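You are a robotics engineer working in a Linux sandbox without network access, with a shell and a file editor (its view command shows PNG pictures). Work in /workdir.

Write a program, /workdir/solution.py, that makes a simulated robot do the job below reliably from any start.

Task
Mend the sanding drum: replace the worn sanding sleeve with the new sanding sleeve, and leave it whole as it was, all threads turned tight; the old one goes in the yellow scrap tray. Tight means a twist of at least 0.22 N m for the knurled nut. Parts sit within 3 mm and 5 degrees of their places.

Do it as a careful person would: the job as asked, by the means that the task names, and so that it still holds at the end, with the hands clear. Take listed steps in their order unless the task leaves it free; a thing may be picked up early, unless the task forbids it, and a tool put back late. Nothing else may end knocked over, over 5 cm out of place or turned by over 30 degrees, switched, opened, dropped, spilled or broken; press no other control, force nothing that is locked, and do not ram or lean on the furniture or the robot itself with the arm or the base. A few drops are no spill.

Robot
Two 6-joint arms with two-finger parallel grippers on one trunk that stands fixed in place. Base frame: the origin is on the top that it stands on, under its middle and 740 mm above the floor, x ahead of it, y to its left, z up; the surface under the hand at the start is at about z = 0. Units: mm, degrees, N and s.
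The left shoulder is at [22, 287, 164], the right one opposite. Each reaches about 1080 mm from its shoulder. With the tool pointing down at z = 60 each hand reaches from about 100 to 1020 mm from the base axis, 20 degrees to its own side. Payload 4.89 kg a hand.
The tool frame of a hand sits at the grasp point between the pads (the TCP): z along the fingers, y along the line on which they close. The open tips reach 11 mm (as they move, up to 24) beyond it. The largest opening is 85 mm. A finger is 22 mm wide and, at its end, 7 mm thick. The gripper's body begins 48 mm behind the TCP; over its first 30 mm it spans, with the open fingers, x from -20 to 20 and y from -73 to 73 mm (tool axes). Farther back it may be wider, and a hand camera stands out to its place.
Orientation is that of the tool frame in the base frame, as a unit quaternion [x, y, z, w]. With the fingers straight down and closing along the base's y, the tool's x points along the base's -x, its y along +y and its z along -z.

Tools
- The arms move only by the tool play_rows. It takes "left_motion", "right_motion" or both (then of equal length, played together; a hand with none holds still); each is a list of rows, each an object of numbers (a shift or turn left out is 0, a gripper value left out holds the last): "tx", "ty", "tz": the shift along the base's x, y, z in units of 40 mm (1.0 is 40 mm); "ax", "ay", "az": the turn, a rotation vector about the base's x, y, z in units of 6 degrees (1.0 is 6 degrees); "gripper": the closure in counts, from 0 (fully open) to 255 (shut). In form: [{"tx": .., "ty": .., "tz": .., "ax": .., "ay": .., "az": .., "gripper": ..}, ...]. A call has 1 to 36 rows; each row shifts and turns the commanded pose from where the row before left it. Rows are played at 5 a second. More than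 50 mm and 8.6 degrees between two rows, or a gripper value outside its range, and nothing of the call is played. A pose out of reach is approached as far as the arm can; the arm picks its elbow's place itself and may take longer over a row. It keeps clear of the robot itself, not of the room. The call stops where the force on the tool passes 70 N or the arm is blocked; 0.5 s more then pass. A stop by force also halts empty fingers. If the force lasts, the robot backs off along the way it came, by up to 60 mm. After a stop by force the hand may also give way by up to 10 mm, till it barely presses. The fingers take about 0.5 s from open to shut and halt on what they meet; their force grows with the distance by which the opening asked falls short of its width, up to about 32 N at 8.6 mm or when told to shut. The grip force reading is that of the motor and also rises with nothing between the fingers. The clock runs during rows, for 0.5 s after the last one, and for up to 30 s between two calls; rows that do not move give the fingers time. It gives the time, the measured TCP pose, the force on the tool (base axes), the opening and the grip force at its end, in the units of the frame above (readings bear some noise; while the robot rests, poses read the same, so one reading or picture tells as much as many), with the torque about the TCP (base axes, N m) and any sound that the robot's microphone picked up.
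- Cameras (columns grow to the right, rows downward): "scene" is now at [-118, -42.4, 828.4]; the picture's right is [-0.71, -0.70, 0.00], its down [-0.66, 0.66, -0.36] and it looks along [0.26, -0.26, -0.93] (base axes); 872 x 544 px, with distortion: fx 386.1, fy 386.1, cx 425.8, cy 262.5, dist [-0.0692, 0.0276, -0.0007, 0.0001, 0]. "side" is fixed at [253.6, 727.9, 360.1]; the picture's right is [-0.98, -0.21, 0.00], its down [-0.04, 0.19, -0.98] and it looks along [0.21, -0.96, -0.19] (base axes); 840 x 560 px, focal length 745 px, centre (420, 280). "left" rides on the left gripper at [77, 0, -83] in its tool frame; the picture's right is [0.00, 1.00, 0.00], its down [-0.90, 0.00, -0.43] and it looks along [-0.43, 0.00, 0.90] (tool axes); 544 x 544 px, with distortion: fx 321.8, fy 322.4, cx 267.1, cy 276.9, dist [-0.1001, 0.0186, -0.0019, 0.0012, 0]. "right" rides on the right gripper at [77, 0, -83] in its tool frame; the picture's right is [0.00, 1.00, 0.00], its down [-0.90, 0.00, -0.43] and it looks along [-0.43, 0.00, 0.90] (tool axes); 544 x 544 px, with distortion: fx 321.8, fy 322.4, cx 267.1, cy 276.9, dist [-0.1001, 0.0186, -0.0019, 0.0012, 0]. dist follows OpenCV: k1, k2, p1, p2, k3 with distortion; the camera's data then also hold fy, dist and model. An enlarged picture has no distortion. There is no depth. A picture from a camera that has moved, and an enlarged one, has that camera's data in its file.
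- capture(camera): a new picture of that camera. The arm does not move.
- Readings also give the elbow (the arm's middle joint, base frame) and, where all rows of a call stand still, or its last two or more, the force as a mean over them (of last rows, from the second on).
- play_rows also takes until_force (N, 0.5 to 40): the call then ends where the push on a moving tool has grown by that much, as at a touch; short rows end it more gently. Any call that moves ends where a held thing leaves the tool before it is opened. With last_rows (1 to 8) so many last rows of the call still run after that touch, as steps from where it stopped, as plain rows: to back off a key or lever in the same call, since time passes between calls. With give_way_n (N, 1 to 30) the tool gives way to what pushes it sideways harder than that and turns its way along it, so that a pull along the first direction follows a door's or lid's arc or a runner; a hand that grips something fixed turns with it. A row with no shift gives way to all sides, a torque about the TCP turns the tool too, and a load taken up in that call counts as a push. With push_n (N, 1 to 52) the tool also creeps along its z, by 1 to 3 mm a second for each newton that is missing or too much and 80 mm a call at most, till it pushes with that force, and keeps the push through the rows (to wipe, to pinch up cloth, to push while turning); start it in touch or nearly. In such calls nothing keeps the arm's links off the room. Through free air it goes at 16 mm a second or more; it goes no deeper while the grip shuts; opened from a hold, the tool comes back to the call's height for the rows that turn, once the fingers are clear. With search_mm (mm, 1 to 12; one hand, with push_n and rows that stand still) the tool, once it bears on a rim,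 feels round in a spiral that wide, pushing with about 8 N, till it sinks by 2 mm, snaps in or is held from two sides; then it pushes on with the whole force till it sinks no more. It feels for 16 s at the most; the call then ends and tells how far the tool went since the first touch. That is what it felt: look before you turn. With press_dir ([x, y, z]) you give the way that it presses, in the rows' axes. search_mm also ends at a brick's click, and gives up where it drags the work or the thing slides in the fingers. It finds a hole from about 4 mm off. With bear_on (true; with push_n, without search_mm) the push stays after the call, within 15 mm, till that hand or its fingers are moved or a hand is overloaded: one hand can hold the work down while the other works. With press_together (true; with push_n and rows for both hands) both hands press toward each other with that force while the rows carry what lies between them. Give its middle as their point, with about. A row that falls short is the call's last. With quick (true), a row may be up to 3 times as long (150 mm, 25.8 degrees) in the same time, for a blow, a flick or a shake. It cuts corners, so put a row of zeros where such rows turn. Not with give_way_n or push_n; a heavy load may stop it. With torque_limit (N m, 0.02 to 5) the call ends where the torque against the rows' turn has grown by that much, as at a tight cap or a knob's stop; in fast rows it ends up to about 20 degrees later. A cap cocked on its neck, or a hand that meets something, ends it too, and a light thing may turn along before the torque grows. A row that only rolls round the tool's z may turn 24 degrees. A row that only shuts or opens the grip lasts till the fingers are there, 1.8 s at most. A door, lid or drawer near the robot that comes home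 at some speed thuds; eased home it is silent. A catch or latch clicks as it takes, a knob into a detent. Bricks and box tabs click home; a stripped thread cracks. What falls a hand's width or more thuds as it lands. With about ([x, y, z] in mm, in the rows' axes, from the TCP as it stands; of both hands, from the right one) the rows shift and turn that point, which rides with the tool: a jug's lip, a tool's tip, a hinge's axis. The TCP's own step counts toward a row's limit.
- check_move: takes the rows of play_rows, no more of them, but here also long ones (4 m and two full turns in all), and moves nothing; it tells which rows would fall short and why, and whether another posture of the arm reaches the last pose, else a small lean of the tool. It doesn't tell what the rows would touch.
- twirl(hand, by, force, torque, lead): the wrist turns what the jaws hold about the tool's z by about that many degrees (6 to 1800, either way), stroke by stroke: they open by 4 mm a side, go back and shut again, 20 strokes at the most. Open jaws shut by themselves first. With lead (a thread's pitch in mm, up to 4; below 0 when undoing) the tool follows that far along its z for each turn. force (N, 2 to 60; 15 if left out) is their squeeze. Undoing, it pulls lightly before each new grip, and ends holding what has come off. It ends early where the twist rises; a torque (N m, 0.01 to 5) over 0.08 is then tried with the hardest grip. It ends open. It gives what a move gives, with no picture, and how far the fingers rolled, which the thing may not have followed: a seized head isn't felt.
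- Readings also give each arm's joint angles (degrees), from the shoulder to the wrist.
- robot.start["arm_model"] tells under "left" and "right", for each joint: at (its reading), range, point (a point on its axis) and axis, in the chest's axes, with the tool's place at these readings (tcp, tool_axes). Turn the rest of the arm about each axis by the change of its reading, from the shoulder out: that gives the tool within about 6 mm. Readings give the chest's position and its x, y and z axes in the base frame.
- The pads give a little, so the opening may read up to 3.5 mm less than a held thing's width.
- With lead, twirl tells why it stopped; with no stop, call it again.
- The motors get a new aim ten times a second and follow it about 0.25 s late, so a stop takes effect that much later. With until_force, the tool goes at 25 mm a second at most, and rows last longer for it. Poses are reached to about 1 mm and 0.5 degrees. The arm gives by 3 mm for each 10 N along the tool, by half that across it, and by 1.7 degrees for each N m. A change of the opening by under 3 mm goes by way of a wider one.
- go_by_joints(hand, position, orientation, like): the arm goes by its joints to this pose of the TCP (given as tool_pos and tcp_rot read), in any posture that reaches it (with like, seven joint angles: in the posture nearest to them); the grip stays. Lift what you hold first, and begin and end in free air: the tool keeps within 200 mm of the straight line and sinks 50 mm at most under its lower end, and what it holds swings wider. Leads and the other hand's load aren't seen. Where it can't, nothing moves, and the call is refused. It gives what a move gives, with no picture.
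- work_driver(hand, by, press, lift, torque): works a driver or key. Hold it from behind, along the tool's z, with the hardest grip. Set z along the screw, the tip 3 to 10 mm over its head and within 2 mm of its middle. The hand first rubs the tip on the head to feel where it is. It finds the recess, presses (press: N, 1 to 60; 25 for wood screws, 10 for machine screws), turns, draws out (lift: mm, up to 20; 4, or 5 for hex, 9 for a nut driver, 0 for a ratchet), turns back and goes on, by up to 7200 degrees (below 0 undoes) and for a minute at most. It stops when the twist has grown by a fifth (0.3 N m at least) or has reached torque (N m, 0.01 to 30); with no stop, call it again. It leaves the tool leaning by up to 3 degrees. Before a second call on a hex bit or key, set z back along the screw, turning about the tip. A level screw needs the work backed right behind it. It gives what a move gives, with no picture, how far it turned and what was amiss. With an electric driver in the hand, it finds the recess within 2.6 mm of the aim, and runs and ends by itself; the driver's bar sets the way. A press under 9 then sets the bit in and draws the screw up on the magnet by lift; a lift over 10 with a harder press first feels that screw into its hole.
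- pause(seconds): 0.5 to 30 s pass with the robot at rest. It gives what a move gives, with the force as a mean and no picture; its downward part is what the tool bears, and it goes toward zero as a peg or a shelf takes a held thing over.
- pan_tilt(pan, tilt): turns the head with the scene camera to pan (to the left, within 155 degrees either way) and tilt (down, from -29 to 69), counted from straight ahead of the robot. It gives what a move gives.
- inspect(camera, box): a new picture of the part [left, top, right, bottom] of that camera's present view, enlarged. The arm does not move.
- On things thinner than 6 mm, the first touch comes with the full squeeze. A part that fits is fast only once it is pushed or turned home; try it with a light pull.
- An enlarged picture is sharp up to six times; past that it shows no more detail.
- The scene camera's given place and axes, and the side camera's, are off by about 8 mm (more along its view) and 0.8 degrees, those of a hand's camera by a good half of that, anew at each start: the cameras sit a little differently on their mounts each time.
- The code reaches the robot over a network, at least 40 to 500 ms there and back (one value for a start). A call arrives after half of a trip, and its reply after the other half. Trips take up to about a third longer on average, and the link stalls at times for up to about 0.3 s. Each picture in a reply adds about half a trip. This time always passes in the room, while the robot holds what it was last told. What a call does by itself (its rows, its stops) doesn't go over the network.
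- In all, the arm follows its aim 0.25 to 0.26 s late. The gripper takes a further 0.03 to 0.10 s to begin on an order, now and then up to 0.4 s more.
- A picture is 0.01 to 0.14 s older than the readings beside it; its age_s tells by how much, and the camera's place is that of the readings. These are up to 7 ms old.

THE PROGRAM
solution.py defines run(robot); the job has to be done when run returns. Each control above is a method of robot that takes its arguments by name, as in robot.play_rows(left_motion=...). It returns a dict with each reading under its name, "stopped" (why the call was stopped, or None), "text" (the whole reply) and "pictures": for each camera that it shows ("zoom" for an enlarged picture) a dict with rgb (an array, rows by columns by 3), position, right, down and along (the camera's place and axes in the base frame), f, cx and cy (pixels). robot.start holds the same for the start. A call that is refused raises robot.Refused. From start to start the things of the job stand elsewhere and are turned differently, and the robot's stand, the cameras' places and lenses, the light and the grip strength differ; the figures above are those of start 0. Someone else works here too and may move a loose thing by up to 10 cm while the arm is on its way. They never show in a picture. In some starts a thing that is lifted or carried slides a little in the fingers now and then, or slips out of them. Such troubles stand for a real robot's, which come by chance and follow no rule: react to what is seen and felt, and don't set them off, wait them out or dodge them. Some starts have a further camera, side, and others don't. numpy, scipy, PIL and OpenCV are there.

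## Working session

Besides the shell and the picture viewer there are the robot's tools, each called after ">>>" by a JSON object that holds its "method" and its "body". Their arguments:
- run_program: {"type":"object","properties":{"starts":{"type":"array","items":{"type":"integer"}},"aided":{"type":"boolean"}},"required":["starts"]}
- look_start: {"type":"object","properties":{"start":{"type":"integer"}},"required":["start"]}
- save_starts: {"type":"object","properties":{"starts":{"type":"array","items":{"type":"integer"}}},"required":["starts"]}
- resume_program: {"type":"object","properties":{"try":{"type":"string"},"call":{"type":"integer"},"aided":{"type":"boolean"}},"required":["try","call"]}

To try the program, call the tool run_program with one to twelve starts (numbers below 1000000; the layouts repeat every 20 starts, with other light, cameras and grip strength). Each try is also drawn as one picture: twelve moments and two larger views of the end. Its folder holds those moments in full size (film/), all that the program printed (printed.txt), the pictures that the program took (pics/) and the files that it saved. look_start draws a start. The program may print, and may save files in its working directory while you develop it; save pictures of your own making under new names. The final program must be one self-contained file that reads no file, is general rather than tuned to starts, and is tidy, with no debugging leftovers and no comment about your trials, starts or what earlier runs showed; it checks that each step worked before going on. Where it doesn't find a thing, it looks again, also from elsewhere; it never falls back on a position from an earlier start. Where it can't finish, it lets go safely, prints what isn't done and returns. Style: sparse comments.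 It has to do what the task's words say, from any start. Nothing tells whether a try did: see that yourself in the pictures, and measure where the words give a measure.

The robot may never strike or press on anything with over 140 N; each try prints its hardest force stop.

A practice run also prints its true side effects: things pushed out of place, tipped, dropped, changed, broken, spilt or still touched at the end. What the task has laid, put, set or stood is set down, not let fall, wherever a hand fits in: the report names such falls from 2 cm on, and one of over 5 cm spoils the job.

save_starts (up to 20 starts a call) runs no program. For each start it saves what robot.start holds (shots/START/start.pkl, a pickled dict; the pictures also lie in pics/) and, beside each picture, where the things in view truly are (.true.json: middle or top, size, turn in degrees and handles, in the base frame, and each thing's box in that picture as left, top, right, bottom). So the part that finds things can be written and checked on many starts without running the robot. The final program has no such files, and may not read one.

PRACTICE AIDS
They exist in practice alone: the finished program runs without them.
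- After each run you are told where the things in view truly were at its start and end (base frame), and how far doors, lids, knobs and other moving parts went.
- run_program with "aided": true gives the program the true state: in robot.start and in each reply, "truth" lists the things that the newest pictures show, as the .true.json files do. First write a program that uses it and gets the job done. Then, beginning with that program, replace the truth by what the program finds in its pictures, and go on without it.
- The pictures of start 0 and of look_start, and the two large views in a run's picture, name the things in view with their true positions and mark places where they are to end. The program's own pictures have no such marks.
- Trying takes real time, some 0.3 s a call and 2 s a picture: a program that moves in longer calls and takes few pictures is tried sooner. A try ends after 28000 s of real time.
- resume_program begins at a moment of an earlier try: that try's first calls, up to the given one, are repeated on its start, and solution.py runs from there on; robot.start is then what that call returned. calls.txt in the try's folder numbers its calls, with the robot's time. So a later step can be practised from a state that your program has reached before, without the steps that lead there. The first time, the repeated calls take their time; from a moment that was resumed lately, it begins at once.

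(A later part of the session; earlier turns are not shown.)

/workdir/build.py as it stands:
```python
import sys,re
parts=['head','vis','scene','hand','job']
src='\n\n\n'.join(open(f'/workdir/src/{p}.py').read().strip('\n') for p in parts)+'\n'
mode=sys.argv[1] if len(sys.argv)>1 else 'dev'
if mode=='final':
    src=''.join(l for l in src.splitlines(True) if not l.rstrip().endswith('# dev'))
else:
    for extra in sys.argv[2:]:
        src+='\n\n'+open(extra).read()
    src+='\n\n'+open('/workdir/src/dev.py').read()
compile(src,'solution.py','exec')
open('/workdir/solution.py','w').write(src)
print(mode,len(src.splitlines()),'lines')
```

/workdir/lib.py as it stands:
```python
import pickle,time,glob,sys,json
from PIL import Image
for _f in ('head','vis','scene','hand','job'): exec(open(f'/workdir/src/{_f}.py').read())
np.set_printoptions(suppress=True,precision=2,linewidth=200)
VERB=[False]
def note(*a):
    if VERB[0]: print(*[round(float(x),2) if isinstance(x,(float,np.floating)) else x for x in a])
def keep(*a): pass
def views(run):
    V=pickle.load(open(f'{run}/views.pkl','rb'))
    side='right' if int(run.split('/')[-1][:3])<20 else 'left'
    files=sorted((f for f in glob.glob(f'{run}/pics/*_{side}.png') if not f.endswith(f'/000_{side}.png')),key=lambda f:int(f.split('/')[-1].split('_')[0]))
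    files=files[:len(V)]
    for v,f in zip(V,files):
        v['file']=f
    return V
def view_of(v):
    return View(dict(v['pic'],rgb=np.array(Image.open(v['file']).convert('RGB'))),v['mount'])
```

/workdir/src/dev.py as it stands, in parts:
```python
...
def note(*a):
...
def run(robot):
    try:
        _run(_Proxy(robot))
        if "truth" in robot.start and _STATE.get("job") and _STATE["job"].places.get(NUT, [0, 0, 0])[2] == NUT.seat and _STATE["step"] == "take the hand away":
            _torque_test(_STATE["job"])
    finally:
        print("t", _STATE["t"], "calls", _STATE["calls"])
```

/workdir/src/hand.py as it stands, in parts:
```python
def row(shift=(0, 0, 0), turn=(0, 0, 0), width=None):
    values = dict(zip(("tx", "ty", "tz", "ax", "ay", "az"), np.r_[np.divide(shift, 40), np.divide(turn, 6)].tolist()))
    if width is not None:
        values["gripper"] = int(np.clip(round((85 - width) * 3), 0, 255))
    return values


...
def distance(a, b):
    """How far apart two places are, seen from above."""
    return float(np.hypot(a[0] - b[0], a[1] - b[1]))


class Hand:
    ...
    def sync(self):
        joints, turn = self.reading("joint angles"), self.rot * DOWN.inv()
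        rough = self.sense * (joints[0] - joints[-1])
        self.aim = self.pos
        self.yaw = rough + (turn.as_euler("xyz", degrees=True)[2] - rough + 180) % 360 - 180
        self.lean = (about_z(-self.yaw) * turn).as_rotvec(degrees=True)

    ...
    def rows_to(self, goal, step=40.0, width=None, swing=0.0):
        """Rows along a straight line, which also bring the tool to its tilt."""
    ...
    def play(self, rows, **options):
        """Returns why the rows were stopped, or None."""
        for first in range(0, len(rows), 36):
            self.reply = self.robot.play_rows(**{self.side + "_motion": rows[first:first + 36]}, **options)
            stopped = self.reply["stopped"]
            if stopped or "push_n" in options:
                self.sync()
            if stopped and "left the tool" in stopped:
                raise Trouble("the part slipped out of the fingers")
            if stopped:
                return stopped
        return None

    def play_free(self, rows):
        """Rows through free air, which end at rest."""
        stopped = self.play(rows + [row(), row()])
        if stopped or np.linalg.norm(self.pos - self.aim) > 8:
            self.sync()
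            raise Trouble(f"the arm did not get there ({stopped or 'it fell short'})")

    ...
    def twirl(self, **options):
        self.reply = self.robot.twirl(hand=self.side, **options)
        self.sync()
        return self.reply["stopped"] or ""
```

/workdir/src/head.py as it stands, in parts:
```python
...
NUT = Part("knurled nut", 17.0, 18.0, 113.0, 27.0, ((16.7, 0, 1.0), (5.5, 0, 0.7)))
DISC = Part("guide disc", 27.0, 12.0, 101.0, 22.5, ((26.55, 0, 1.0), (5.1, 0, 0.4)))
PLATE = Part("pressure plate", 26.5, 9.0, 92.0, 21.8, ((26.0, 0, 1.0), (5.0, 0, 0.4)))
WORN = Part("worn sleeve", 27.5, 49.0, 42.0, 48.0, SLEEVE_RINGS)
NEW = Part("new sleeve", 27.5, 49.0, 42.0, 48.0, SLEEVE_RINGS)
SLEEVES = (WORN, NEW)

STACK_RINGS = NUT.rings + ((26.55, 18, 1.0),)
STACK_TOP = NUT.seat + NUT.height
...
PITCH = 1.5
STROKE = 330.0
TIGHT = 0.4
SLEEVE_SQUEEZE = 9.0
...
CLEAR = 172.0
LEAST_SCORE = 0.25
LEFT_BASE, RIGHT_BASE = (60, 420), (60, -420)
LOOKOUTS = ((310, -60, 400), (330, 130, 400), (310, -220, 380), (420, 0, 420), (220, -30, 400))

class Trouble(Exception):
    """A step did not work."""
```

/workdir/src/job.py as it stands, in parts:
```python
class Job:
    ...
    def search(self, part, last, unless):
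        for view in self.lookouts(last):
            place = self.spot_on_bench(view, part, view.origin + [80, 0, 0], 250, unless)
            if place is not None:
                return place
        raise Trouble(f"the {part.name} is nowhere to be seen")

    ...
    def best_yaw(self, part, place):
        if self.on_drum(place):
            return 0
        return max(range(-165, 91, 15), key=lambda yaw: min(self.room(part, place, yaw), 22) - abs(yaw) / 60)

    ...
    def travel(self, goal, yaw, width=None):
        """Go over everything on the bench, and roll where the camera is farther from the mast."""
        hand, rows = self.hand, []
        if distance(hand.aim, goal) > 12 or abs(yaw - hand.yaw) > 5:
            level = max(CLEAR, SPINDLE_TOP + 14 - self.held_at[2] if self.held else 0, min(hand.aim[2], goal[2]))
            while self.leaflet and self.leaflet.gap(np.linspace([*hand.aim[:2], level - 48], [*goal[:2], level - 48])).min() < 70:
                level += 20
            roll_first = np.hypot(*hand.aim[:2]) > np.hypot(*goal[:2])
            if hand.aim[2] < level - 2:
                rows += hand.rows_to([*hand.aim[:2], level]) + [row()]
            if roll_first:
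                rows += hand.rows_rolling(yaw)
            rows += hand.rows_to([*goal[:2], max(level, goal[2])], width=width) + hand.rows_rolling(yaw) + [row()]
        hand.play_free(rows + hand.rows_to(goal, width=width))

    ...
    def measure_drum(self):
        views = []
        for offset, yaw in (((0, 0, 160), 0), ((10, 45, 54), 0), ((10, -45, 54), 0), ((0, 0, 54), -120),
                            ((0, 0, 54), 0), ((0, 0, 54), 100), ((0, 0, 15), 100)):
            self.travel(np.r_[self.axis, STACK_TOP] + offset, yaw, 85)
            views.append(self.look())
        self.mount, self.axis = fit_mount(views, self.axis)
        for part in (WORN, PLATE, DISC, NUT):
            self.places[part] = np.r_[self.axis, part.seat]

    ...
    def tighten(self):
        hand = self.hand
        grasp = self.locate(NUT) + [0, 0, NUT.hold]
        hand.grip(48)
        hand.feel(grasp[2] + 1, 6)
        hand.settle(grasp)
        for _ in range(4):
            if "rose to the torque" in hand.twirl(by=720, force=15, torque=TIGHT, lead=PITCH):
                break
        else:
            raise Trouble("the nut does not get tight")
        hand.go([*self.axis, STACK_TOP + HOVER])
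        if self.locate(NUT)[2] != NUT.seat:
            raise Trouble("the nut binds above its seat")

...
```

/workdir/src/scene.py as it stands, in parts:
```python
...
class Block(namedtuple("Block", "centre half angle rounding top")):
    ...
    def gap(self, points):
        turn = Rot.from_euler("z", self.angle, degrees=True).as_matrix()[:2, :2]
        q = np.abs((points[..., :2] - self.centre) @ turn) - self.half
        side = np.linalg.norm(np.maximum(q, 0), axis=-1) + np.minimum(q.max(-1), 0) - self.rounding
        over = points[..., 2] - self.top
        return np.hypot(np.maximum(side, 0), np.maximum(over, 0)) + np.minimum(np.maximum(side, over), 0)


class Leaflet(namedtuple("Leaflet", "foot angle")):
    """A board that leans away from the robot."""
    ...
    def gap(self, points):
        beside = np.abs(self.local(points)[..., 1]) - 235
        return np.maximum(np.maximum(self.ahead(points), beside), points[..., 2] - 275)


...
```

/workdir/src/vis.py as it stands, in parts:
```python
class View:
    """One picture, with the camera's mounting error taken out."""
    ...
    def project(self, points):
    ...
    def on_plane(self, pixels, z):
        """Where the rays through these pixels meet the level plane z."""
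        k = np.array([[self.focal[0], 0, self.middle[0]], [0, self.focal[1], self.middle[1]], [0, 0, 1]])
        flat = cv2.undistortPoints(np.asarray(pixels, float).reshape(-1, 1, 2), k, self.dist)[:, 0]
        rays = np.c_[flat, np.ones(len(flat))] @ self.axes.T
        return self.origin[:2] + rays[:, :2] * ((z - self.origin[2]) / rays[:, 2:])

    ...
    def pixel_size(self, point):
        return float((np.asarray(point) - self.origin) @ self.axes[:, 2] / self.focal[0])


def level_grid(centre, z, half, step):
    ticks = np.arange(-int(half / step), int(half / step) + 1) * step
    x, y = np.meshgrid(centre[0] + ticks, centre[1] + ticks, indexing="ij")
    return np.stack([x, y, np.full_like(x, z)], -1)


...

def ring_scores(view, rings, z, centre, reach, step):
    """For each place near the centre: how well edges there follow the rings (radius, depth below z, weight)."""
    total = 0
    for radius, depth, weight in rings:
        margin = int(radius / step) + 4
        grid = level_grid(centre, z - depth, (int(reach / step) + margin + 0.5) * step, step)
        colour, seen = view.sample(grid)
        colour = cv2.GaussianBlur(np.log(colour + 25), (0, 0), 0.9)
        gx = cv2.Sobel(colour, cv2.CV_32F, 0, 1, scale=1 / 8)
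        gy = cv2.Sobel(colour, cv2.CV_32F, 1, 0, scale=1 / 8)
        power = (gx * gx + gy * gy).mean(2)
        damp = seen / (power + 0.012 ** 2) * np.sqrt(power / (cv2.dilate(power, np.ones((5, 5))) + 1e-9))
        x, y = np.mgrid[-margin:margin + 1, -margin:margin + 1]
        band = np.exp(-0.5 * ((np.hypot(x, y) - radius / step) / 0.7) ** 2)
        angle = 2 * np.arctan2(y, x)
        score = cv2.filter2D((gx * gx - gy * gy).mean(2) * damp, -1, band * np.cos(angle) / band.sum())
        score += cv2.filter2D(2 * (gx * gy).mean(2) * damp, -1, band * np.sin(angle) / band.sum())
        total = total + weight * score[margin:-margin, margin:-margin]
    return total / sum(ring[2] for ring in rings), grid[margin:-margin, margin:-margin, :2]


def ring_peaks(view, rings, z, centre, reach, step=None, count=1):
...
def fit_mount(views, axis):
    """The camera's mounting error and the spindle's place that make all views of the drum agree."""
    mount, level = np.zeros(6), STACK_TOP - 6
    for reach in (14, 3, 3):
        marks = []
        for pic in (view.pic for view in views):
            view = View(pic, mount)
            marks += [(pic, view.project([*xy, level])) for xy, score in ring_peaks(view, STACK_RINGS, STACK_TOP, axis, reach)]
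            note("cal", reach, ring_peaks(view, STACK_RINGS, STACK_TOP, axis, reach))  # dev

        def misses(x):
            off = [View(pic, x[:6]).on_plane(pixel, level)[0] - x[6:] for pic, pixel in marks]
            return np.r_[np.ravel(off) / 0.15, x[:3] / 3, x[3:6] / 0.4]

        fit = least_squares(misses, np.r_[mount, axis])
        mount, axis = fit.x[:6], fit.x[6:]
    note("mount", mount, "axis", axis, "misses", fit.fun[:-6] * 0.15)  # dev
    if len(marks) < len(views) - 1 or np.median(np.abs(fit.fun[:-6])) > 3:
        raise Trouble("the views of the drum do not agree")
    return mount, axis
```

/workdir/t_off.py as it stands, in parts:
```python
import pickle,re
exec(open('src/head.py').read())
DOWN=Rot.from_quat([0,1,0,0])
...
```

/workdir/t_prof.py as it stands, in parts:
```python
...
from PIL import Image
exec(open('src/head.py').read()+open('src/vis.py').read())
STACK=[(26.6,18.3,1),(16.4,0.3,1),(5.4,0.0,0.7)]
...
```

```bash
cd /workdir && python3 - <<'EOF'
import re
def sub(f,a,b):
    s=open(f).read(); assert s.count(a)==1,(f,a,s.count(a)); open(f,'w').write(s.replace(a,b))
sub('src/vis.py','''    for reach in (14, 3, 3):
        marks = []
        for pic in (view.pic for view in views):
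            view = View(pic, mount)
            marks += [(pic, view.project([*xy, level])) for xy, score in ring_peaks(view, STACK_RINGS, STACK_TOP, axis, reach)]
            note("cal", reach, ring_peaks(view, STACK_RINGS, STACK_TOP, axis, reach))  # dev

        def misses(x):
            off = [View(pic, x[:6]).on_plane(pixel, level)[0] - x[6:] for pic, pixel in marks]
            return np.r_[np.ravel(off) / 0.15, x[:3] / 3, x[3:6] / 0.4]

        fit = least_squares(misses, np.r_[mount, axis])
        mount, axis = fit.x[:6], fit.x[6:]
    note("mount", mount, "axis", axis, "misses", fit.fun[:-6] * 0.15)  # dev
    if len(marks) < len(views) - 1 or np.median(np.abs(fit.fun[:-6])) > 3:
        raise Trouble("the views of the drum do not agree")
    return mount, axis''','''    for reach in (28, 14, 6, 3):
        marks = []
        for pic in (view.pic for view in views):
            view = View(pic, mount)
            marks += [(pic, view.project([*xy, level])) for xy, _ in ring_peaks(view, STACK_RINGS, STACK_TOP, axis, reach)]

        def misses(x):
            off = [View(pic, x[:6]).on_plane(pixel, level)[0] - x[6:] for pic, pixel in marks]
            return np.r_[np.ravel(off) / 0.15, x[:3] / 3, x[3:6] / 0.4]

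        fit = least_squares(misses, np.r_[mount, axis], loss="soft_l1", f_scale=4)
        mount, axis = fit.x[:6], fit.x[6:]
    note("mount", mount, "axis", axis, "misses", fit.fun[:-6] * 0.15)  # dev
    return mount, axis, len(marks) == len(views) and np.abs(fit.fun[:-6]).max() < 10''')
sub('src/vis.py','''that make all views of the drum agree."""''','''that suit all views of the drum, and whether they agree."""''')
sub('src/job.py','''        self.mount, self.axis = fit_mount(views, self.axis)
''','''        mount, self.axis, agreed = fit_mount(views, self.axis)
        if not agreed:
            raise Trouble("the views of the drum do not agree")
        self.mount = mount
''')
sub('src/hand.py','''        stopped = self.play(rows + [row(), row()])
        if stopped or np.linalg.norm(self.pos - self.aim) > 8:
            self.sync()
            raise Trouble''','''        goal = self.aim
        stopped = self.play(rows + [row(), row()])
        miss = np.linalg.norm(self.pos - goal)
        if miss > 3:
            note("miss", self.pos - goal)  # dev
            self.sync()
        if stopped or miss > 20:
            raise Trouble''')
sub('src/hand.py','''            if stopped or "push_n" in options:''','''            if stopped or "push_n" in options or "out of reach" in self.reply["text"]:''')
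sub('src/job.py','''            roll_first = np.hypot(*hand.aim[:2]) > np.hypot(*goal[:2])''','''            roll_first = np.hypot(*hand.aim[:2]) > np.hypot(*goal[:2]) or not YAWS[0] - 5 < hand.yaw < YAWS[-1] + 5''')
sub('src/job.py','''max(range(-165, 91, 15), key''','''max(YAWS, key''')
sub('src/head.py','''LEAST_SCORE = 0.25
''','''LEAST_SCORE = 0.25
YAWS = range(-165, 91, 15)
''')
sub('src/head.py','TIGHT = 0.4','TORQUES = (0.4, 0.4, 0.3, 0.3)')
sub('src/job.py','''        for _ in range(4):
            if "rose to the torque" in hand.twirl(by=720, force=15, torque=TIGHT, lead=PITCH):''','''        for torque in TORQUES:
            if "rose to the torque" in hand.twirl(by=720, force=15, torque=torque, lead=PITCH):''')
sub('src/job.py','''        hand, rows = self.hand, []
        if distance''','''        hand, rows, step = self.hand, [], 24 if self.held else 40
        if distance''')
sub('src/job.py','''rows += hand.rows_to([*hand.aim[:2], level]) + [row()]''','''rows += hand.rows_to([*hand.aim[:2], level], step) + [row()]''')
sub('src/job.py','''max(level, goal[2])], width=width) +''','''max(level, goal[2])], step, width) +''')
sub('src/job.py','''hand.play_free(rows + hand.rows_to(goal, width=width))''','''hand.play_free(rows + hand.rows_to(goal, step, width))''')
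sub('src/dev.py','_STATE["step"] == "take','_STATE.get("step") == "take')
EOF
python3 build.py dev
cat > t_cal.py <<'EOF'
from lib import *
for run in sorted(glob.glob('runs/02[01]_*')):
    V=views(run)
    cal=[v for v in V if 'measure_drum' in v['where']][:7]
    t=[t for t in cal[0]['truth'] if t['name']=='knurled nut'][0]['centre']
    ax=cal[0]['tcp'][:2]
    vs=[view_of(dict(v,mount=np.zeros(6))) for v in cal]
    m,a,ok=fit_mount(vs,ax)
    print(run[5:],a-t[:2],ok,end=' | ')
EOF
python3 t_cal.py
cat > drops.py <<'EOF'
from lib import *
import re
TN = {NUT.name: "knurled nut", DISC.name: "guide disc", PLATE.name: "pressure plate", WORN.name: "worn sanding sleeve", NEW.name: "new sanding sleeve"}
P={p.name:p for p in (NUT,DISC,PLATE,WORN,NEW)}
def drops(pat='runs/021_*'):
    out=[]
    for run in sorted(glob.glob(pat)):
        V=views(run)
        for l in open(run+'/log.txt'):
            m=re.match(r'DROP (\w+ \w+) .* to \[(.*?)\] (\S+) (\S+) pic (\d+) (\d+)',l)
            if m:
                n0,n1=int(m[5]),int(m[6])
                close=[v for v in V[n1:n1+2] if abs(v['tcp'][2]-172)<9 and 'drop' in v['where'][-2:]+v['where']]
                out.append(dict(run=run,part=P[m[1]],c=np.array(m[2].split(),float),yaw=float(m[3]),tilt=float(m[4]),far=V[n0:n1],close=close))
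    return out
if __name__=='__main__':
    D=[d for d in drops() if 2<d['tilt']<178]
    files=[]
    for d in D:
        print(d['run'],d['part'].name,d['c'],d['yaw'],d['tilt'],len(d['far']),len(d['close']))
    print(' '.join(d['close'][0]['file'] for d in D if d['close']))
EOF
python3 drops.py > /tmp/o.txt; head -n -1 /tmp/o.txt; python3 mont.py v/a.png 5 380 $(tail -1 /tmp/o.txt)
```

```text
dev 921 lines
020_start20 [-0.07  0.11] True | 020_start24 [0.14 0.47] True | 020_start26 [-0.14  0.81] True | 020_start27 [-0.2   0.34] True | 020_start28 [-0.37  0.41] True | 020_start31 [-0.02  0.36] True | 020_start32 [-0.07  0.41] True | 020_start34 [-0.12  0.37] True | 020_start35 [-0.24  0.39] True | 020_start36 [-0.22  0.35] True | 020_start38 [0.15 0.03] True | 020_start39 [0.22 0.64] True | 021_start40 [-0.29  0.36] True | 021_start41 [-0.38  0.01] True | 021_start42 [0.03 0.64] True | 021_start43 [-0.1   0.69] True | 021_start44 [-0.13  0.79] True | 021_start45 [-0.24  0.47] True | 021_start46 [-0.08  0.2 ] True | 021_start47 [ 0.23 -0.03] True | 021_start49 [-0.2   0.36] True | 021_start50 [-0.02  0.55] True | 021_start53 [-0.37  0.23] True | 021_start59 [-0.03  0.33] True | runs/021_start40 knurled nut [-59. 572.  17.] -54.0 90.0 2 0
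runs/021_start40 pressure plate [221. -27.  12.] -56.0 16.0 2 2
runs/021_start40 new sleeve [ 227. -109.   27.] -177.0 90.0 2 2
runs/021_start40 worn sleeve [315. -46.  27.] -69.0 90.0 2 2
runs/021_start43 pressure plate [377. 106.   9.] -76.0 11.0 2 2
runs/021_start44 pressure plate [289. -46.   9.] -90.0 10.0 2 2
runs/021_start44 new sleeve [  67. -209.   27.] 19.0 90.0 2 0
runs/021_start44 worn sleeve [352. -74.  37.] -144.0 85.0 2 2
runs/021_start45 new sleeve [261. -33.  27.] 37.0 90.0 2 2
runs/021_start46 guide disc [244.  95.  11.] -86.0 11.0 2 2
runs/021_start46 worn sleeve [343. -21.  27.] -36.0 90.0 2 2
runs/021_start47 guide disc [337. 163.  10.] -89.0 9.0 2 2
runs/021_start47 new sleeve [229.  45.  27.] -29.0 90.0 2 2
runs/021_start47 worn sleeve [ 357. -141.   31.] -154.0 90.0 2 2
runs/021_start49 knurled nut [372. -34.  10.] 24.0 6.0 2 2
runs/021_start49 new sleeve [375.  94.  30.] 61.0 12.0 2 2
runs/021_start59 pressure plate [257. -38.  14.] -87.0 22.0 2 2
runs/021_start59 new sleeve [423. -81.  27.] -145.0 90.0 2 2
```

View /workdir/v/a.png

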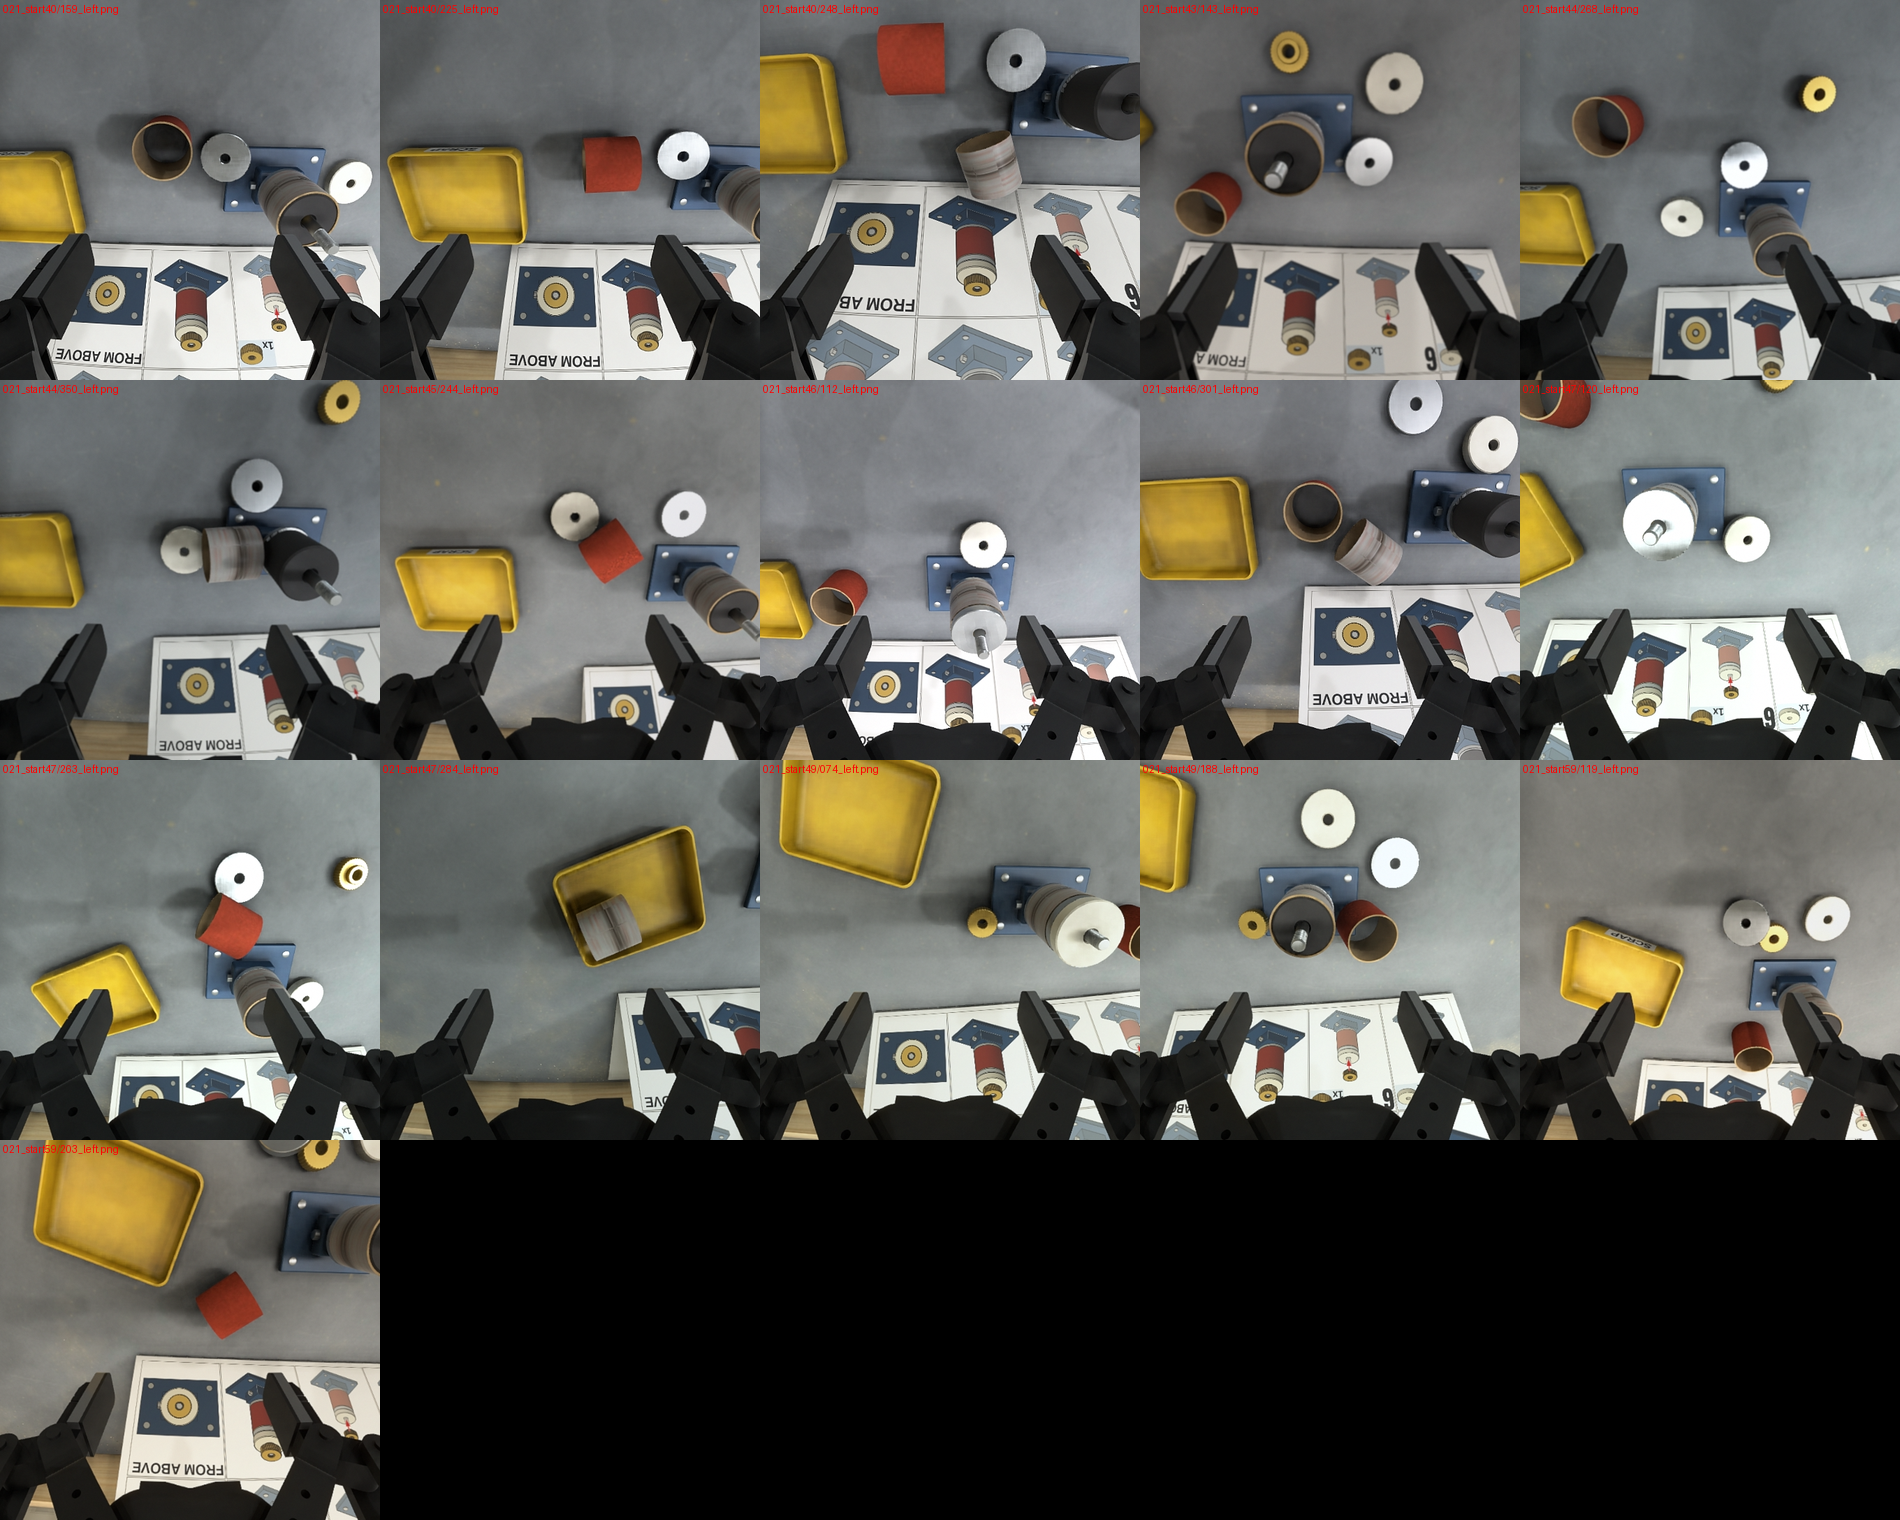

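```bash
cd /workdir && cat > t_flip.py <<'EOF'
from drops import *
D=drops()
import collections
for p in P.values():
    print(p.name,collections.Counter('up' if d['tilt']<=2 else 'flip' if d['tilt']>=178 else 'side' if 60<d['tilt']<120 else 'lean' for d in D if d['part'] is p))
tiles=[]
for p in (NUT,DISC,PLATE):
  for cond in (lambda t:t<=2,lambda t:t>=178):
    for d in [d for d in D if d['part'] is p and cond(d['tilt']) and d['close']][:3]:
        v=view_of(d['close'][0]); u=v.project(d['c']).astype(int)
        im=np.pad(v.rgb.astype(np.uint8),((60,60),(60,60),(0,0)))[u[1]:u[1]+120,u[0]:u[0]+120]
        im=cv2.resize(im,(300,300),interpolation=cv2.INTER_CUBIC)
        cv2.putText(im,f"{p.name} {d['tilt']}",(4,16),0,.55,(255,0,0),2)
        tiles.append(im)
while len(tiles)%6: tiles.append(np.zeros_like(tiles[0]))
Image.fromarray(np.vstack([np.hstack(tiles[i:i+6]) for i in range(0,len(tiles),6)])).save('v/a.png')
EOF
python3 t_flip.py
```

```text
knurled nut Counter({'up': 10, 'flip': 2, 'side': 1, 'lean': 1})
guide disc Counter({'up': 15, 'lean': 2})
pressure plate Counter({'up': 17, 'lean': 4, 'flip': 1})
worn sleeve Counter({'up': 9, 'side': 4, 'flip': 3})
new sleeve Counter({'up': 22, 'side': 5, 'lean': 1, 'flip': 1})
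```

View /workdir/v/a.png

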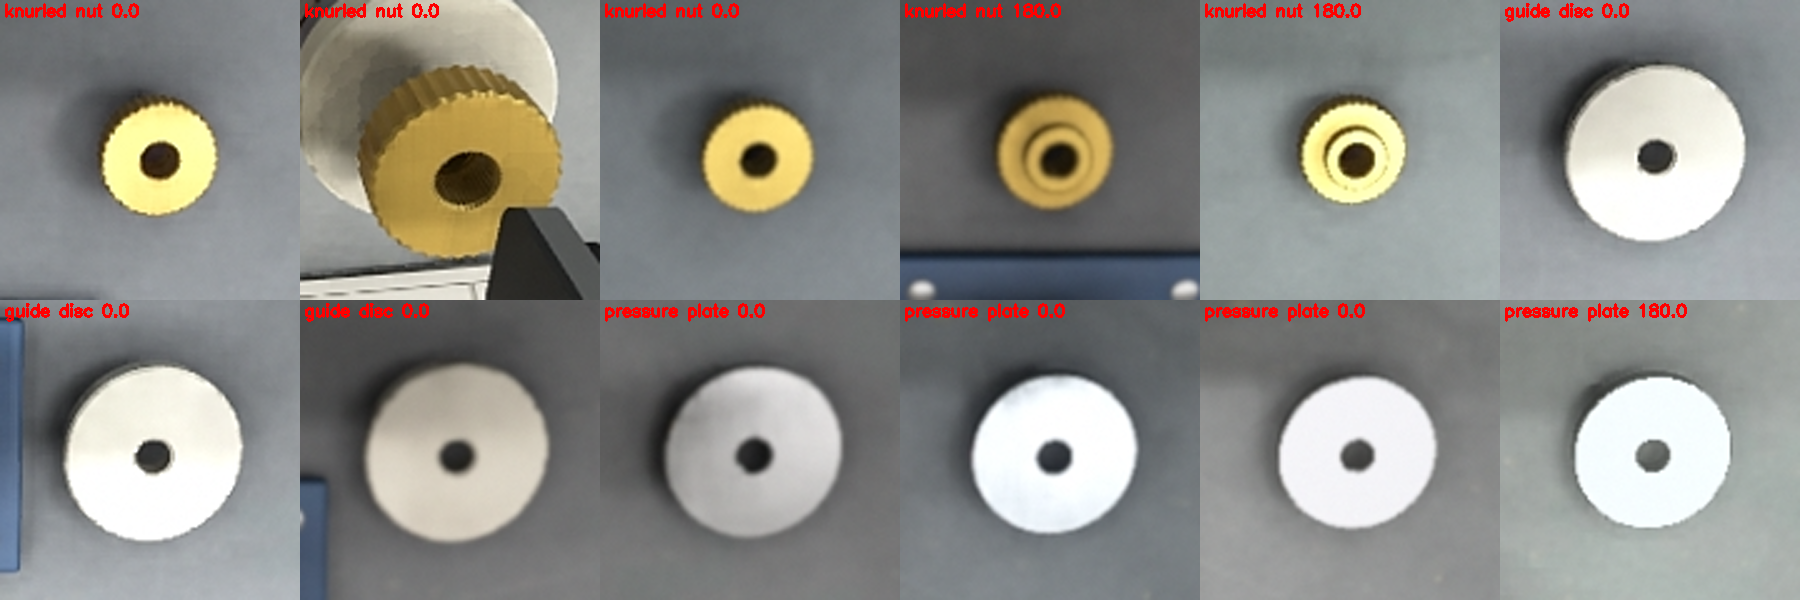

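```bash
cd /workdir && python3 - <<'EOF'
def sub(f,a,b):
    s=open(f).read(); assert s.count(a)==1,(f,a,s.count(a)); open(f,'w').write(s.replace(a,b))
sub('src/vis.py','''def ring_scores(view''','''def edge_field(colour):
    """At each edge, the square of its unit normal as a complex number (rows + i columns); elsewhere near 0."""
    colour = cv2.GaussianBlur(np.log(colour + 25), (0, 0), 0.9)
    slope = cv2.Sobel(colour, cv2.CV_32F, 0, 1, scale=1 / 8) + 1j * cv2.Sobel(colour, cv2.CV_32F, 1, 0, scale=1 / 8)
    power = (np.abs(slope) ** 2).mean(2)
    return (slope ** 2).mean(2) / (power + 0.012 ** 2) * np.sqrt(power / (cv2.dilate(power, np.ones((5, 5))) + 1e-9))


def ring_scores(view''')
sub('src/vis.py','''        colour = cv2.GaussianBlur(np.log(colour + 25), (0, 0), 0.9)
        gx = cv2.Sobel(colour, cv2.CV_32F, 0, 1, scale=1 / 8)
        gy = cv2.Sobel(colour, cv2.CV_32F, 1, 0, scale=1 / 8)
        power = (gx * gx + gy * gy).mean(2)
        damp = seen / (power + 0.012 ** 2) * np.sqrt(power / (cv2.dilate(power, np.ones((5, 5))) + 1e-9))
''','''        field = edge_field(colour) * seen
''')
sub('src/vis.py','''cv2.filter2D((gx * gx - gy * gy).mean(2) * damp, -1''','''cv2.filter2D(field.real.copy(), -1''')
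sub('src/vis.py','''cv2.filter2D(2 * (gx * gy).mean(2) * damp, -1''','''cv2.filter2D(field.imag.copy(), -1''')
EOF
cat > src/pose.py <<'EOF'
def resting_height(part, ups):
    """The height of a part's middle over what bears it, for each way that its top points."""
    return part.radius * np.hypot(ups[..., 0], ups[..., 1]) + part.height / 2 * np.abs(ups[..., 2])


def outline_scores(view, field, part, middles, ups):
    """For each pose, how well the picture's edges follow the rims and sides that would show."""
    sight = view.origin - middles
    along = (sight * ups).sum(1, keepdims=True)
    across = sight - along * ups
    off = np.linalg.norm(across, axis=1, keepdims=True)
    frames = np.stack([across / off, np.cross(ups, across / off), ups], 1)
    (outer, _, _), (bore, _, _) = part.rings
    top = part.height / 2
    low = COLLAR_HEIGHT - top if part is NUT else -top
    graze, full = np.arccos(np.minimum(outer / off, 1)), np.linspace(-np.pi, np.pi, 21)[None]
    lines = [(outer, side * graze, np.linspace(low, top, int(part.height / 9) + 2), graze > 0) for side in (-1, 1)]
    for rim, end, facing in ((top, top, along > top), (low, -top, along < low)):
        lines += [(outer, full, rim, facing | (np.abs(full[:, 1:] - np.pi / 20) < graze)), (bore, full[:, ::2], end, facing)]
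    if part is NUT:
        lines.append((COLLAR_RADIUS, full, -top, along < low))
    total = length = 0
    for radius, angles, heights, shown in lines:
        local = np.stack(np.broadcast_arrays(radius * np.cos(angles), radius * np.sin(angles), heights), -1)
        pixels = view.project(middles[:, None] + local @ frames)
        steps = np.diff(pixels[..., 1] + 1j * pixels[..., 0])
        centres = view.project(middles[:, None] + bulged(local, radius) @ frames)
        u, v = np.clip(np.round(centres), 0, np.array(field.shape[::-1]) - 1).astype(int).transpose(2, 0, 1)
        total -= ((field[v, u] * steps.conj() ** 2).real / (np.abs(steps) + 1e-9) * shown).sum(1)
        length += (np.abs(steps) * shown).sum(1)
    return total / length


def bulged(local, radius):
    mid = (local[:, 1:] + local[:, :-1]) / 2
    mid[..., :2] *= radius / np.linalg.norm(mid[..., :2], axis=-1, keepdims=True)
    return mid


def fit_poses(views, part, spots, step, count):
    """The best poses (score, middle, way of the top) of a part that rests any way up near one of these spots."""
    fields = [np.pad(edge_field(view.rgb)[1:-1, 1:-1], 1) for view in views]

    def scores(middles, ups, blur):
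        total = 0
        for view, field in zip(views, fields):
            sigma = max(blur / view.pixel_size(middles.mean(0)), 0.6)
            soft = cv2.GaussianBlur(field.real.copy(), (0, 0), sigma) + 1j * cv2.GaussianBlur(field.imag.copy(), (0, 0), sigma)
            total += outline_scores(view, soft, part, middles, ups)
        return total / len(views)

    ways = [(0, 0)] + [(22, turn) for turn in range(0, 360, 60)]
    if part.height > part.radius:
        ways += [(90, turn) for turn in range(0, 360 if part is NUT else 180, 20)] + [(180, 0)] * (part is NUT)
    ways = Rot.from_euler("yz", ways, degrees=True).apply([0, 0, 1])
    rough = np.array([scores(spots + [0, 0, resting_height(part, up)], np.tile(up, (len(spots), 1)), step / 2) for up in ways])
    random, found = np.random.default_rng(0), []
    for _ in range(count):
        near = np.linalg.norm(spots - spots[rough.max(0).argmax()], axis=1) < part.radius
        way, spot = np.unravel_index(np.argsort(-np.where(near, rough, -1), axis=None)[:40], rough.shape)
        rough[:, near] = -1
        ups, places = ways[way], spots[spot]
        for spread in np.geomspace(1, 0.12, 8):
            noise = random.normal(0, spread, (2, len(ups) * 25, 3))
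            noise[:, ::25] = 0
            ups = np.repeat(ups, 25, 0) + 0.15 * noise[0]
            ups /= np.linalg.norm(ups, axis=1, keepdims=True)
            places = np.repeat(places, 25, 0) + 0.7 * step * noise[1]
            places[:, 2] = np.clip(places[:, 2], -3, 14)
            middles = places + resting_height(part, ups)[:, None] * [0, 0, 1]
            fits = scores(middles, ups, spread * step / 2)
            best = np.argsort(-fits)[:40]
            ups, places = ups[best], places[best]
        found.append((fits[best[0]], middles[best[0]], ups[0]))
    return sorted(found, key=lambda pose: -pose[0])
EOF
sed -i "s/'head','vis','scene'/'head','vis','pose','scene'/" build.py lib.py
sed -i 's/^SLEEVES = (WORN, NEW)/SLEEVES = (WORN, NEW)\nCOLLAR_RADIUS, COLLAR_HEIGHT = 9.5, 6.0/' src/head.py
cat > t_pose.py <<'EOF'
from drops import *
from multiprocessing import Pool
D=[d for d in drops() if len(d['close'])==2 and d['c'][2]<60]
def one(d):
    rng=np.random.default_rng(1)
    t0=time.process_time()
    vs=[view_of(v) for v in d['close']]
    spots=level_grid(d['c'][:2]+rng.uniform(-6,6,2),0,15,3).reshape(-1,3)
    s,m,u=fit_poses(vs,d['part'],spots,3,1)[0]
    tilt=np.degrees(np.arccos(u[2])); tt=d['tilt']
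    if d['part'] is not NUT: tilt=min(tilt,180-tilt); tt=min(tt,180-tt)
    return d['run'][9:],d['part'].name,round(s,2),m-d['c'],round(tilt),tt,round(np.degrees(np.arctan2(u[1],u[0]))),d['yaw'],round(time.process_time()-t0,1)
if __name__=='__main__':
    R=Pool(4).map(one,D)
    for r in R:
        if r[5]>2 or abs(r[4]-r[5])>4 or np.abs(r[3]).max()>3 or r[2]<.3: print(*r)
    for p in P: print(p,np.percentile([r[2] for r in R if r[1]==p],[0,50,100]),np.percentile([r[4] for r in R if r[1]==p and r[5]<=2],[50,90,100]))
EOF
nproc; OMP_NUM_THREADS=1 python3 t_pose.py
```

```text
2
start40 guide disc 0.78 [ 0.41 -0.19  0.18] 6 0.0 172 -91.0 1.0
start40 guide disc 0.81 [ 0.46 -0.49  0.54] 5 0.0 166 39.0 1.0
start40 pressure plate 0.66 [-0.2   0.09 -0.27] 15 16.0 -110 -56.0 1.0
start40 new sleeve 0.79 [ 0.3  -0.36  0.42] 90 90.0 93 -177.0 1.5
start40 worn sleeve 0.66 [-0.81 -0.59  1.67] 90 90.0 20 -69.0 1.4
start43 guide disc 0.82 [-0.01  0.52  0.75] 7 0.0 -170 -90.0 1.0
start43 pressure plate 0.76 [-0.07 -0.07  0.33] 12 11.0 121 -76.0 1.0
start44 guide disc 0.79 [ 0.46  0.22 -0.12] 6 0.0 162 -90.0 1.0
start44 guide disc 0.77 [ 1.05 -0.23  0.42] 7 0.0 160 -90.0 1.0
start44 guide disc 0.79 [ 1.29  0.53 -0.66] 5 0.0 179 -90.0 1.0
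start44 guide disc 0.82 [ 0.84 -0.33  0.02] 5 0.0 180 -91.0 1.0
start44 pressure plate 0.77 [0.86 0.52 0.28] 5 0.0 -155 -90.0 1.1
start44 pressure plate 0.86 [ 0.83 -0.53  0.48] 15 10.0 -172 -90.0 1.0
start44 worn sleeve 0.69 [-0.45  0.42  1.8 ] 84 85.0 93 -144.0 1.4
start45 guide disc 0.8 [ 0.07  0.26 -0.52] 5 0.0 174 -90.0 1.0
start45 guide disc 0.78 [ 0.98 -0.17  0.02] 6 0.0 174 -90.0 1.0
start45 new sleeve 0.78 [-0.64  0.54  0.56] 89 90.0 128 37.0 1.4
start46 guide disc 0.8 [ 0.44 -0.17  0.06] 18 11.0 176 -86.0 1.1
start46 worn sleeve 0.69 [1.23 0.29 0.37] 90 90.0 54 -36.0 1.3
start47 guide disc 0.76 [ 0.63  0.44 -1.44] 11 9.0 131 -89.0 0.9
start47 new sleeve 0.75 [ 0.39 -0.14  0.47] 90 90.0 62 -29.0 1.4
start47 worn sleeve 0.71 [ 0.02 -0.42  1.1 ] 90 90.0 116 -154.0 1.4
start49 knurled nut 0.71 [ 1.57  0.48 -1.14] 9 6.0 -144 24.0 1.3
start49 guide disc 0.78 [ 0.74  0.34 -0.53] 5 0.0 -176 -90.0 0.9
start49 new sleeve 0.64 [ 0.49  0.1  -2.31] 12 12.0 73 61.0 1.2
start50 guide disc 0.83 [0.17 0.71 0.18] 7 0.0 173 -89.0 1.0
start50 pressure plate 0.81 [ 0.05  0.29 -0.64] 6 0.0 162 -89.0 1.0
start50 pressure plate 0.8 [-0.05  0.53 -0.57] 5 0.0 -179 -91.0 1.0
start50 pressure plate 0.74 [ 0.99  0.95 -0.49] 19 0.0 -179 -90.0 0.9
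start59 guide disc 0.79 [-0.16  0.22 -0.76] 5 0.0 179 -90.0 1.0
start59 pressure plate 0.64 [ 0.32  0.32 -1.22] 20 22.0 -125 -87.0 1.0
start59 new sleeve 0.8 [-0.09  0.36  0.07] 90 90.0 126 -145.0 1.4
knurled nut [0.62 0.76 0.79] [2. 3. 3.]
guide disc [0.76 0.79 0.83] [5. 7. 7.]
pressure plate [0.64 0.73 0.86] [ 3.5  5.3 19. ]
worn sleeve [0.52 0.61 0.71] [1. 2. 3.]
new sleeve [0.62 0.66 0.8 ] [0. 1. 1.]
```

```bash
cd /workdir && cat > t_wide.py <<'EOF'
from drops import *
from multiprocessing import Pool
D=[d for d in drops() if d['c'][2]<60]
D=[d for i,d in enumerate(D) if 2<d['tilt']<178 or i%5==0]
def one(d):
    t0=time.process_time()
    vs=[view_of(v) for v in d['far'][:2]]
    log=open(d['run']+'/log.txt').read()
    m=re.search(r'^survey .*\[\[(\S+) (\S+)\] (\S+)\] \[(\S+) (\S+)\] \[',log,re.M)
    leaf=Leaflet(np.array([float(m[1]),float(m[2])]),float(m[3])); axis=np.array([float(m[4]),float(m[5])])
    step=4
    spots=level_grid(d['far'][0]['tcp'][:2],0,260,step).reshape(-1,3)
    others=[t['centre'] for t in d['far'][0]['truth'] if t['name'] in TN.values() and t['name']!=TN[d['part'].name]]+[axis]
    ok=leaf.gap(spots)>0
    for o in others: ok&=np.hypot(*(spots[:,:2]-o[:2]).T)>25
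    R=fit_poses(vs,d['part'],spots[ok],step,5)
    k=[i for i,r in enumerate(R) if distance(r[1],d['c'])<12]
    return d['run'][9:],d['part'].name,d['tilt'],k,np.array([r[0] for r in R]),(R[k[0]][1]-d['c']) if k else d['c'],ok.sum(),round(time.process_time()-t0,1)
if __name__=='__main__':
    for r in Pool(2).map(one,D): print(*r)
EOF
time OMP_NUM_THREADS=1 python3 t_wide.py
```

```text
start40 knurled nut 0.0 [0] [0.76 0.37 0.32 0.31 0.31] [ 0.64 -0.52 -0.75] 13346 16.6
start40 knurled nut 90.0 [] [0.38 0.32 0.3  0.29 0.28] [-59. 572.  17.] 13366 15.7
start40 pressure plate 16.0 [0] [0.79 0.45 0.39 0.31 0.26] [ 0.36 -0.94  1.34] 13356 8.2
start40 new sleeve 0.0 [0] [0.59 0.46 0.46 0.46 0.42] [ 0.27 -1.65 -3.35] 12167 16.5
start40 new sleeve 90.0 [0] [0.76 0.47 0.45 0.43 0.41] [ 0.74 -1.32 -1.15] 12170 15.7
start40 worn sleeve 90.0 [0] [0.56 0.45 0.44 0.44 0.41] [-0.8  -1.69  1.36] 13984 19.0
start41 new sleeve 0.0 [0] [0.64 0.46 0.45 0.45 0.41] [-0.77  0.16 -2.99] 13409 17.8
start43 pressure plate 11.0 [0] [0.77 0.48 0.33 0.3  0.29] [-0.42  0.93  0.07] 12778 8.1
start43 new sleeve 0.0 [0] [0.65 0.51 0.44 0.44 0.44] [-1.08  0.56 -2.59] 13193 17.3
start43 worn sleeve 0.0 [0] [0.65 0.6  0.53 0.53 0.51] [-0.06  0.35  1.49] 15988 20.4
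start44 knurled nut 0.0 [0, 1] [0.81 0.72 0.43 0.41 0.36] [ 0.97 -0.29 -0.56] 16824 19.2
start44 guide disc 0.0 [0] [0.84 0.56 0.34 0.33 0.31] [ 0.96 -0.62  3.44] 13670 7.6
start44 pressure plate 10.0 [0] [0.85 0.55 0.52 0.42 0.33] [ 0.57 -1.31  3.81] 14710 7.5
start44 new sleeve 90.0 [] [0.56 0.54 0.53 0.51 0.43] [  67. -209.   27.] 14361 14.9
start44 worn sleeve 0.0 [0] [0.59 0.48 0.47 0.47 0.36] [ 0.63 -0.71 -1.25] 15145 17.2
start44 worn sleeve 85.0 [] [0.56 0.52 0.51 0.48 0.44] [352. -74.  37.] 13717 16.4
start45 guide disc 0.0 [0] [0.85 0.44 0.38 0.37 0.31] [-0.26  0.    0.61] 15335 7.9
start45 new sleeve 90.0 [0] [0.76 0.55 0.53 0.5  0.49] [-0.17  0.45 -0.94] 14267 14.8
start46 guide disc 0.0 [0] [0.76 0.46 0.3  0.29 0.2 ] [-0.67  0.81  0.75] 14067 7.5
start46 guide disc 11.0 [0] [0.77 0.41 0.29 0.28 0.24] [-0.62  0.21  0.26] 13503 8.1
start46 pressure plate 0.0 [0] [0.81 0.44 0.39 0.29 0.26] [0.37 0.54 0.79] 14568 9.5
start46 worn sleeve 90.0 [0] [0.58 0.54 0.51 0.51 0.46] [-0.28 -0.42  2.27] 15031 19.9
start47 guide disc 9.0 [0] [0.66 0.38 0.32 0.3  0.26] [-0.71  0.76  0.08] 12887 7.7
start47 pressure plate 0.0 [0] [0.79 0.42 0.35 0.33 0.27] [-0.47  0.01  0.46] 15521 8.8
start47 new sleeve 90.0 [0] [0.73 0.5  0.5  0.48 0.43] [-0.37 -0.76 -0.2 ] 14629 17.6
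start47 worn sleeve 90.0 [0] [0.68 0.54 0.52 0.46 0.42] [0.15 0.19 0.13] 14397 19.2
start49 knurled nut 6.0 [0] [0.75 0.55 0.51 0.5  0.49] [ 1.55 -0.19  0.35] 12806 15.3
start49 pressure plate 180.0 [0] [0.72 0.45 0.35 0.33 0.26] [ 0.1   0.58 -2.82] 14201 8.4
start49 new sleeve 12.0 [0] [0.61 0.51 0.49 0.48 0.42] [-0.48 -0.48 -1.95] 13162 15.7
start50 pressure plate 0.0 [0] [0.86 0.43 0.41 0.34 0.28] [-0.62  0.42 -1.34] 14792 8.1
start53 new sleeve 0.0 [0] [0.63 0.57 0.51 0.51 0.5 ] [-1.19  0.62 -1.82] 15369 16.8
start59 pressure plate 22.0 [0] [0.63 0.45 0.41 0.33 0.32] [ 0.14  0.12 -3.37] 16663 8.8
start59 new sleeve 90.0 [0] [0.71 0.48 0.47 0.45 0.45] [-0.69  1.01 -1.02] 12845 14.0
start59 worn sleeve 180.0 [0] [0.59 0.5  0.42 0.38 0.36] [-0.18 -0.29 -5.51] 15016 17.7
real	4m21.953s
user	7m8.534s
sys	0m36.739s
```

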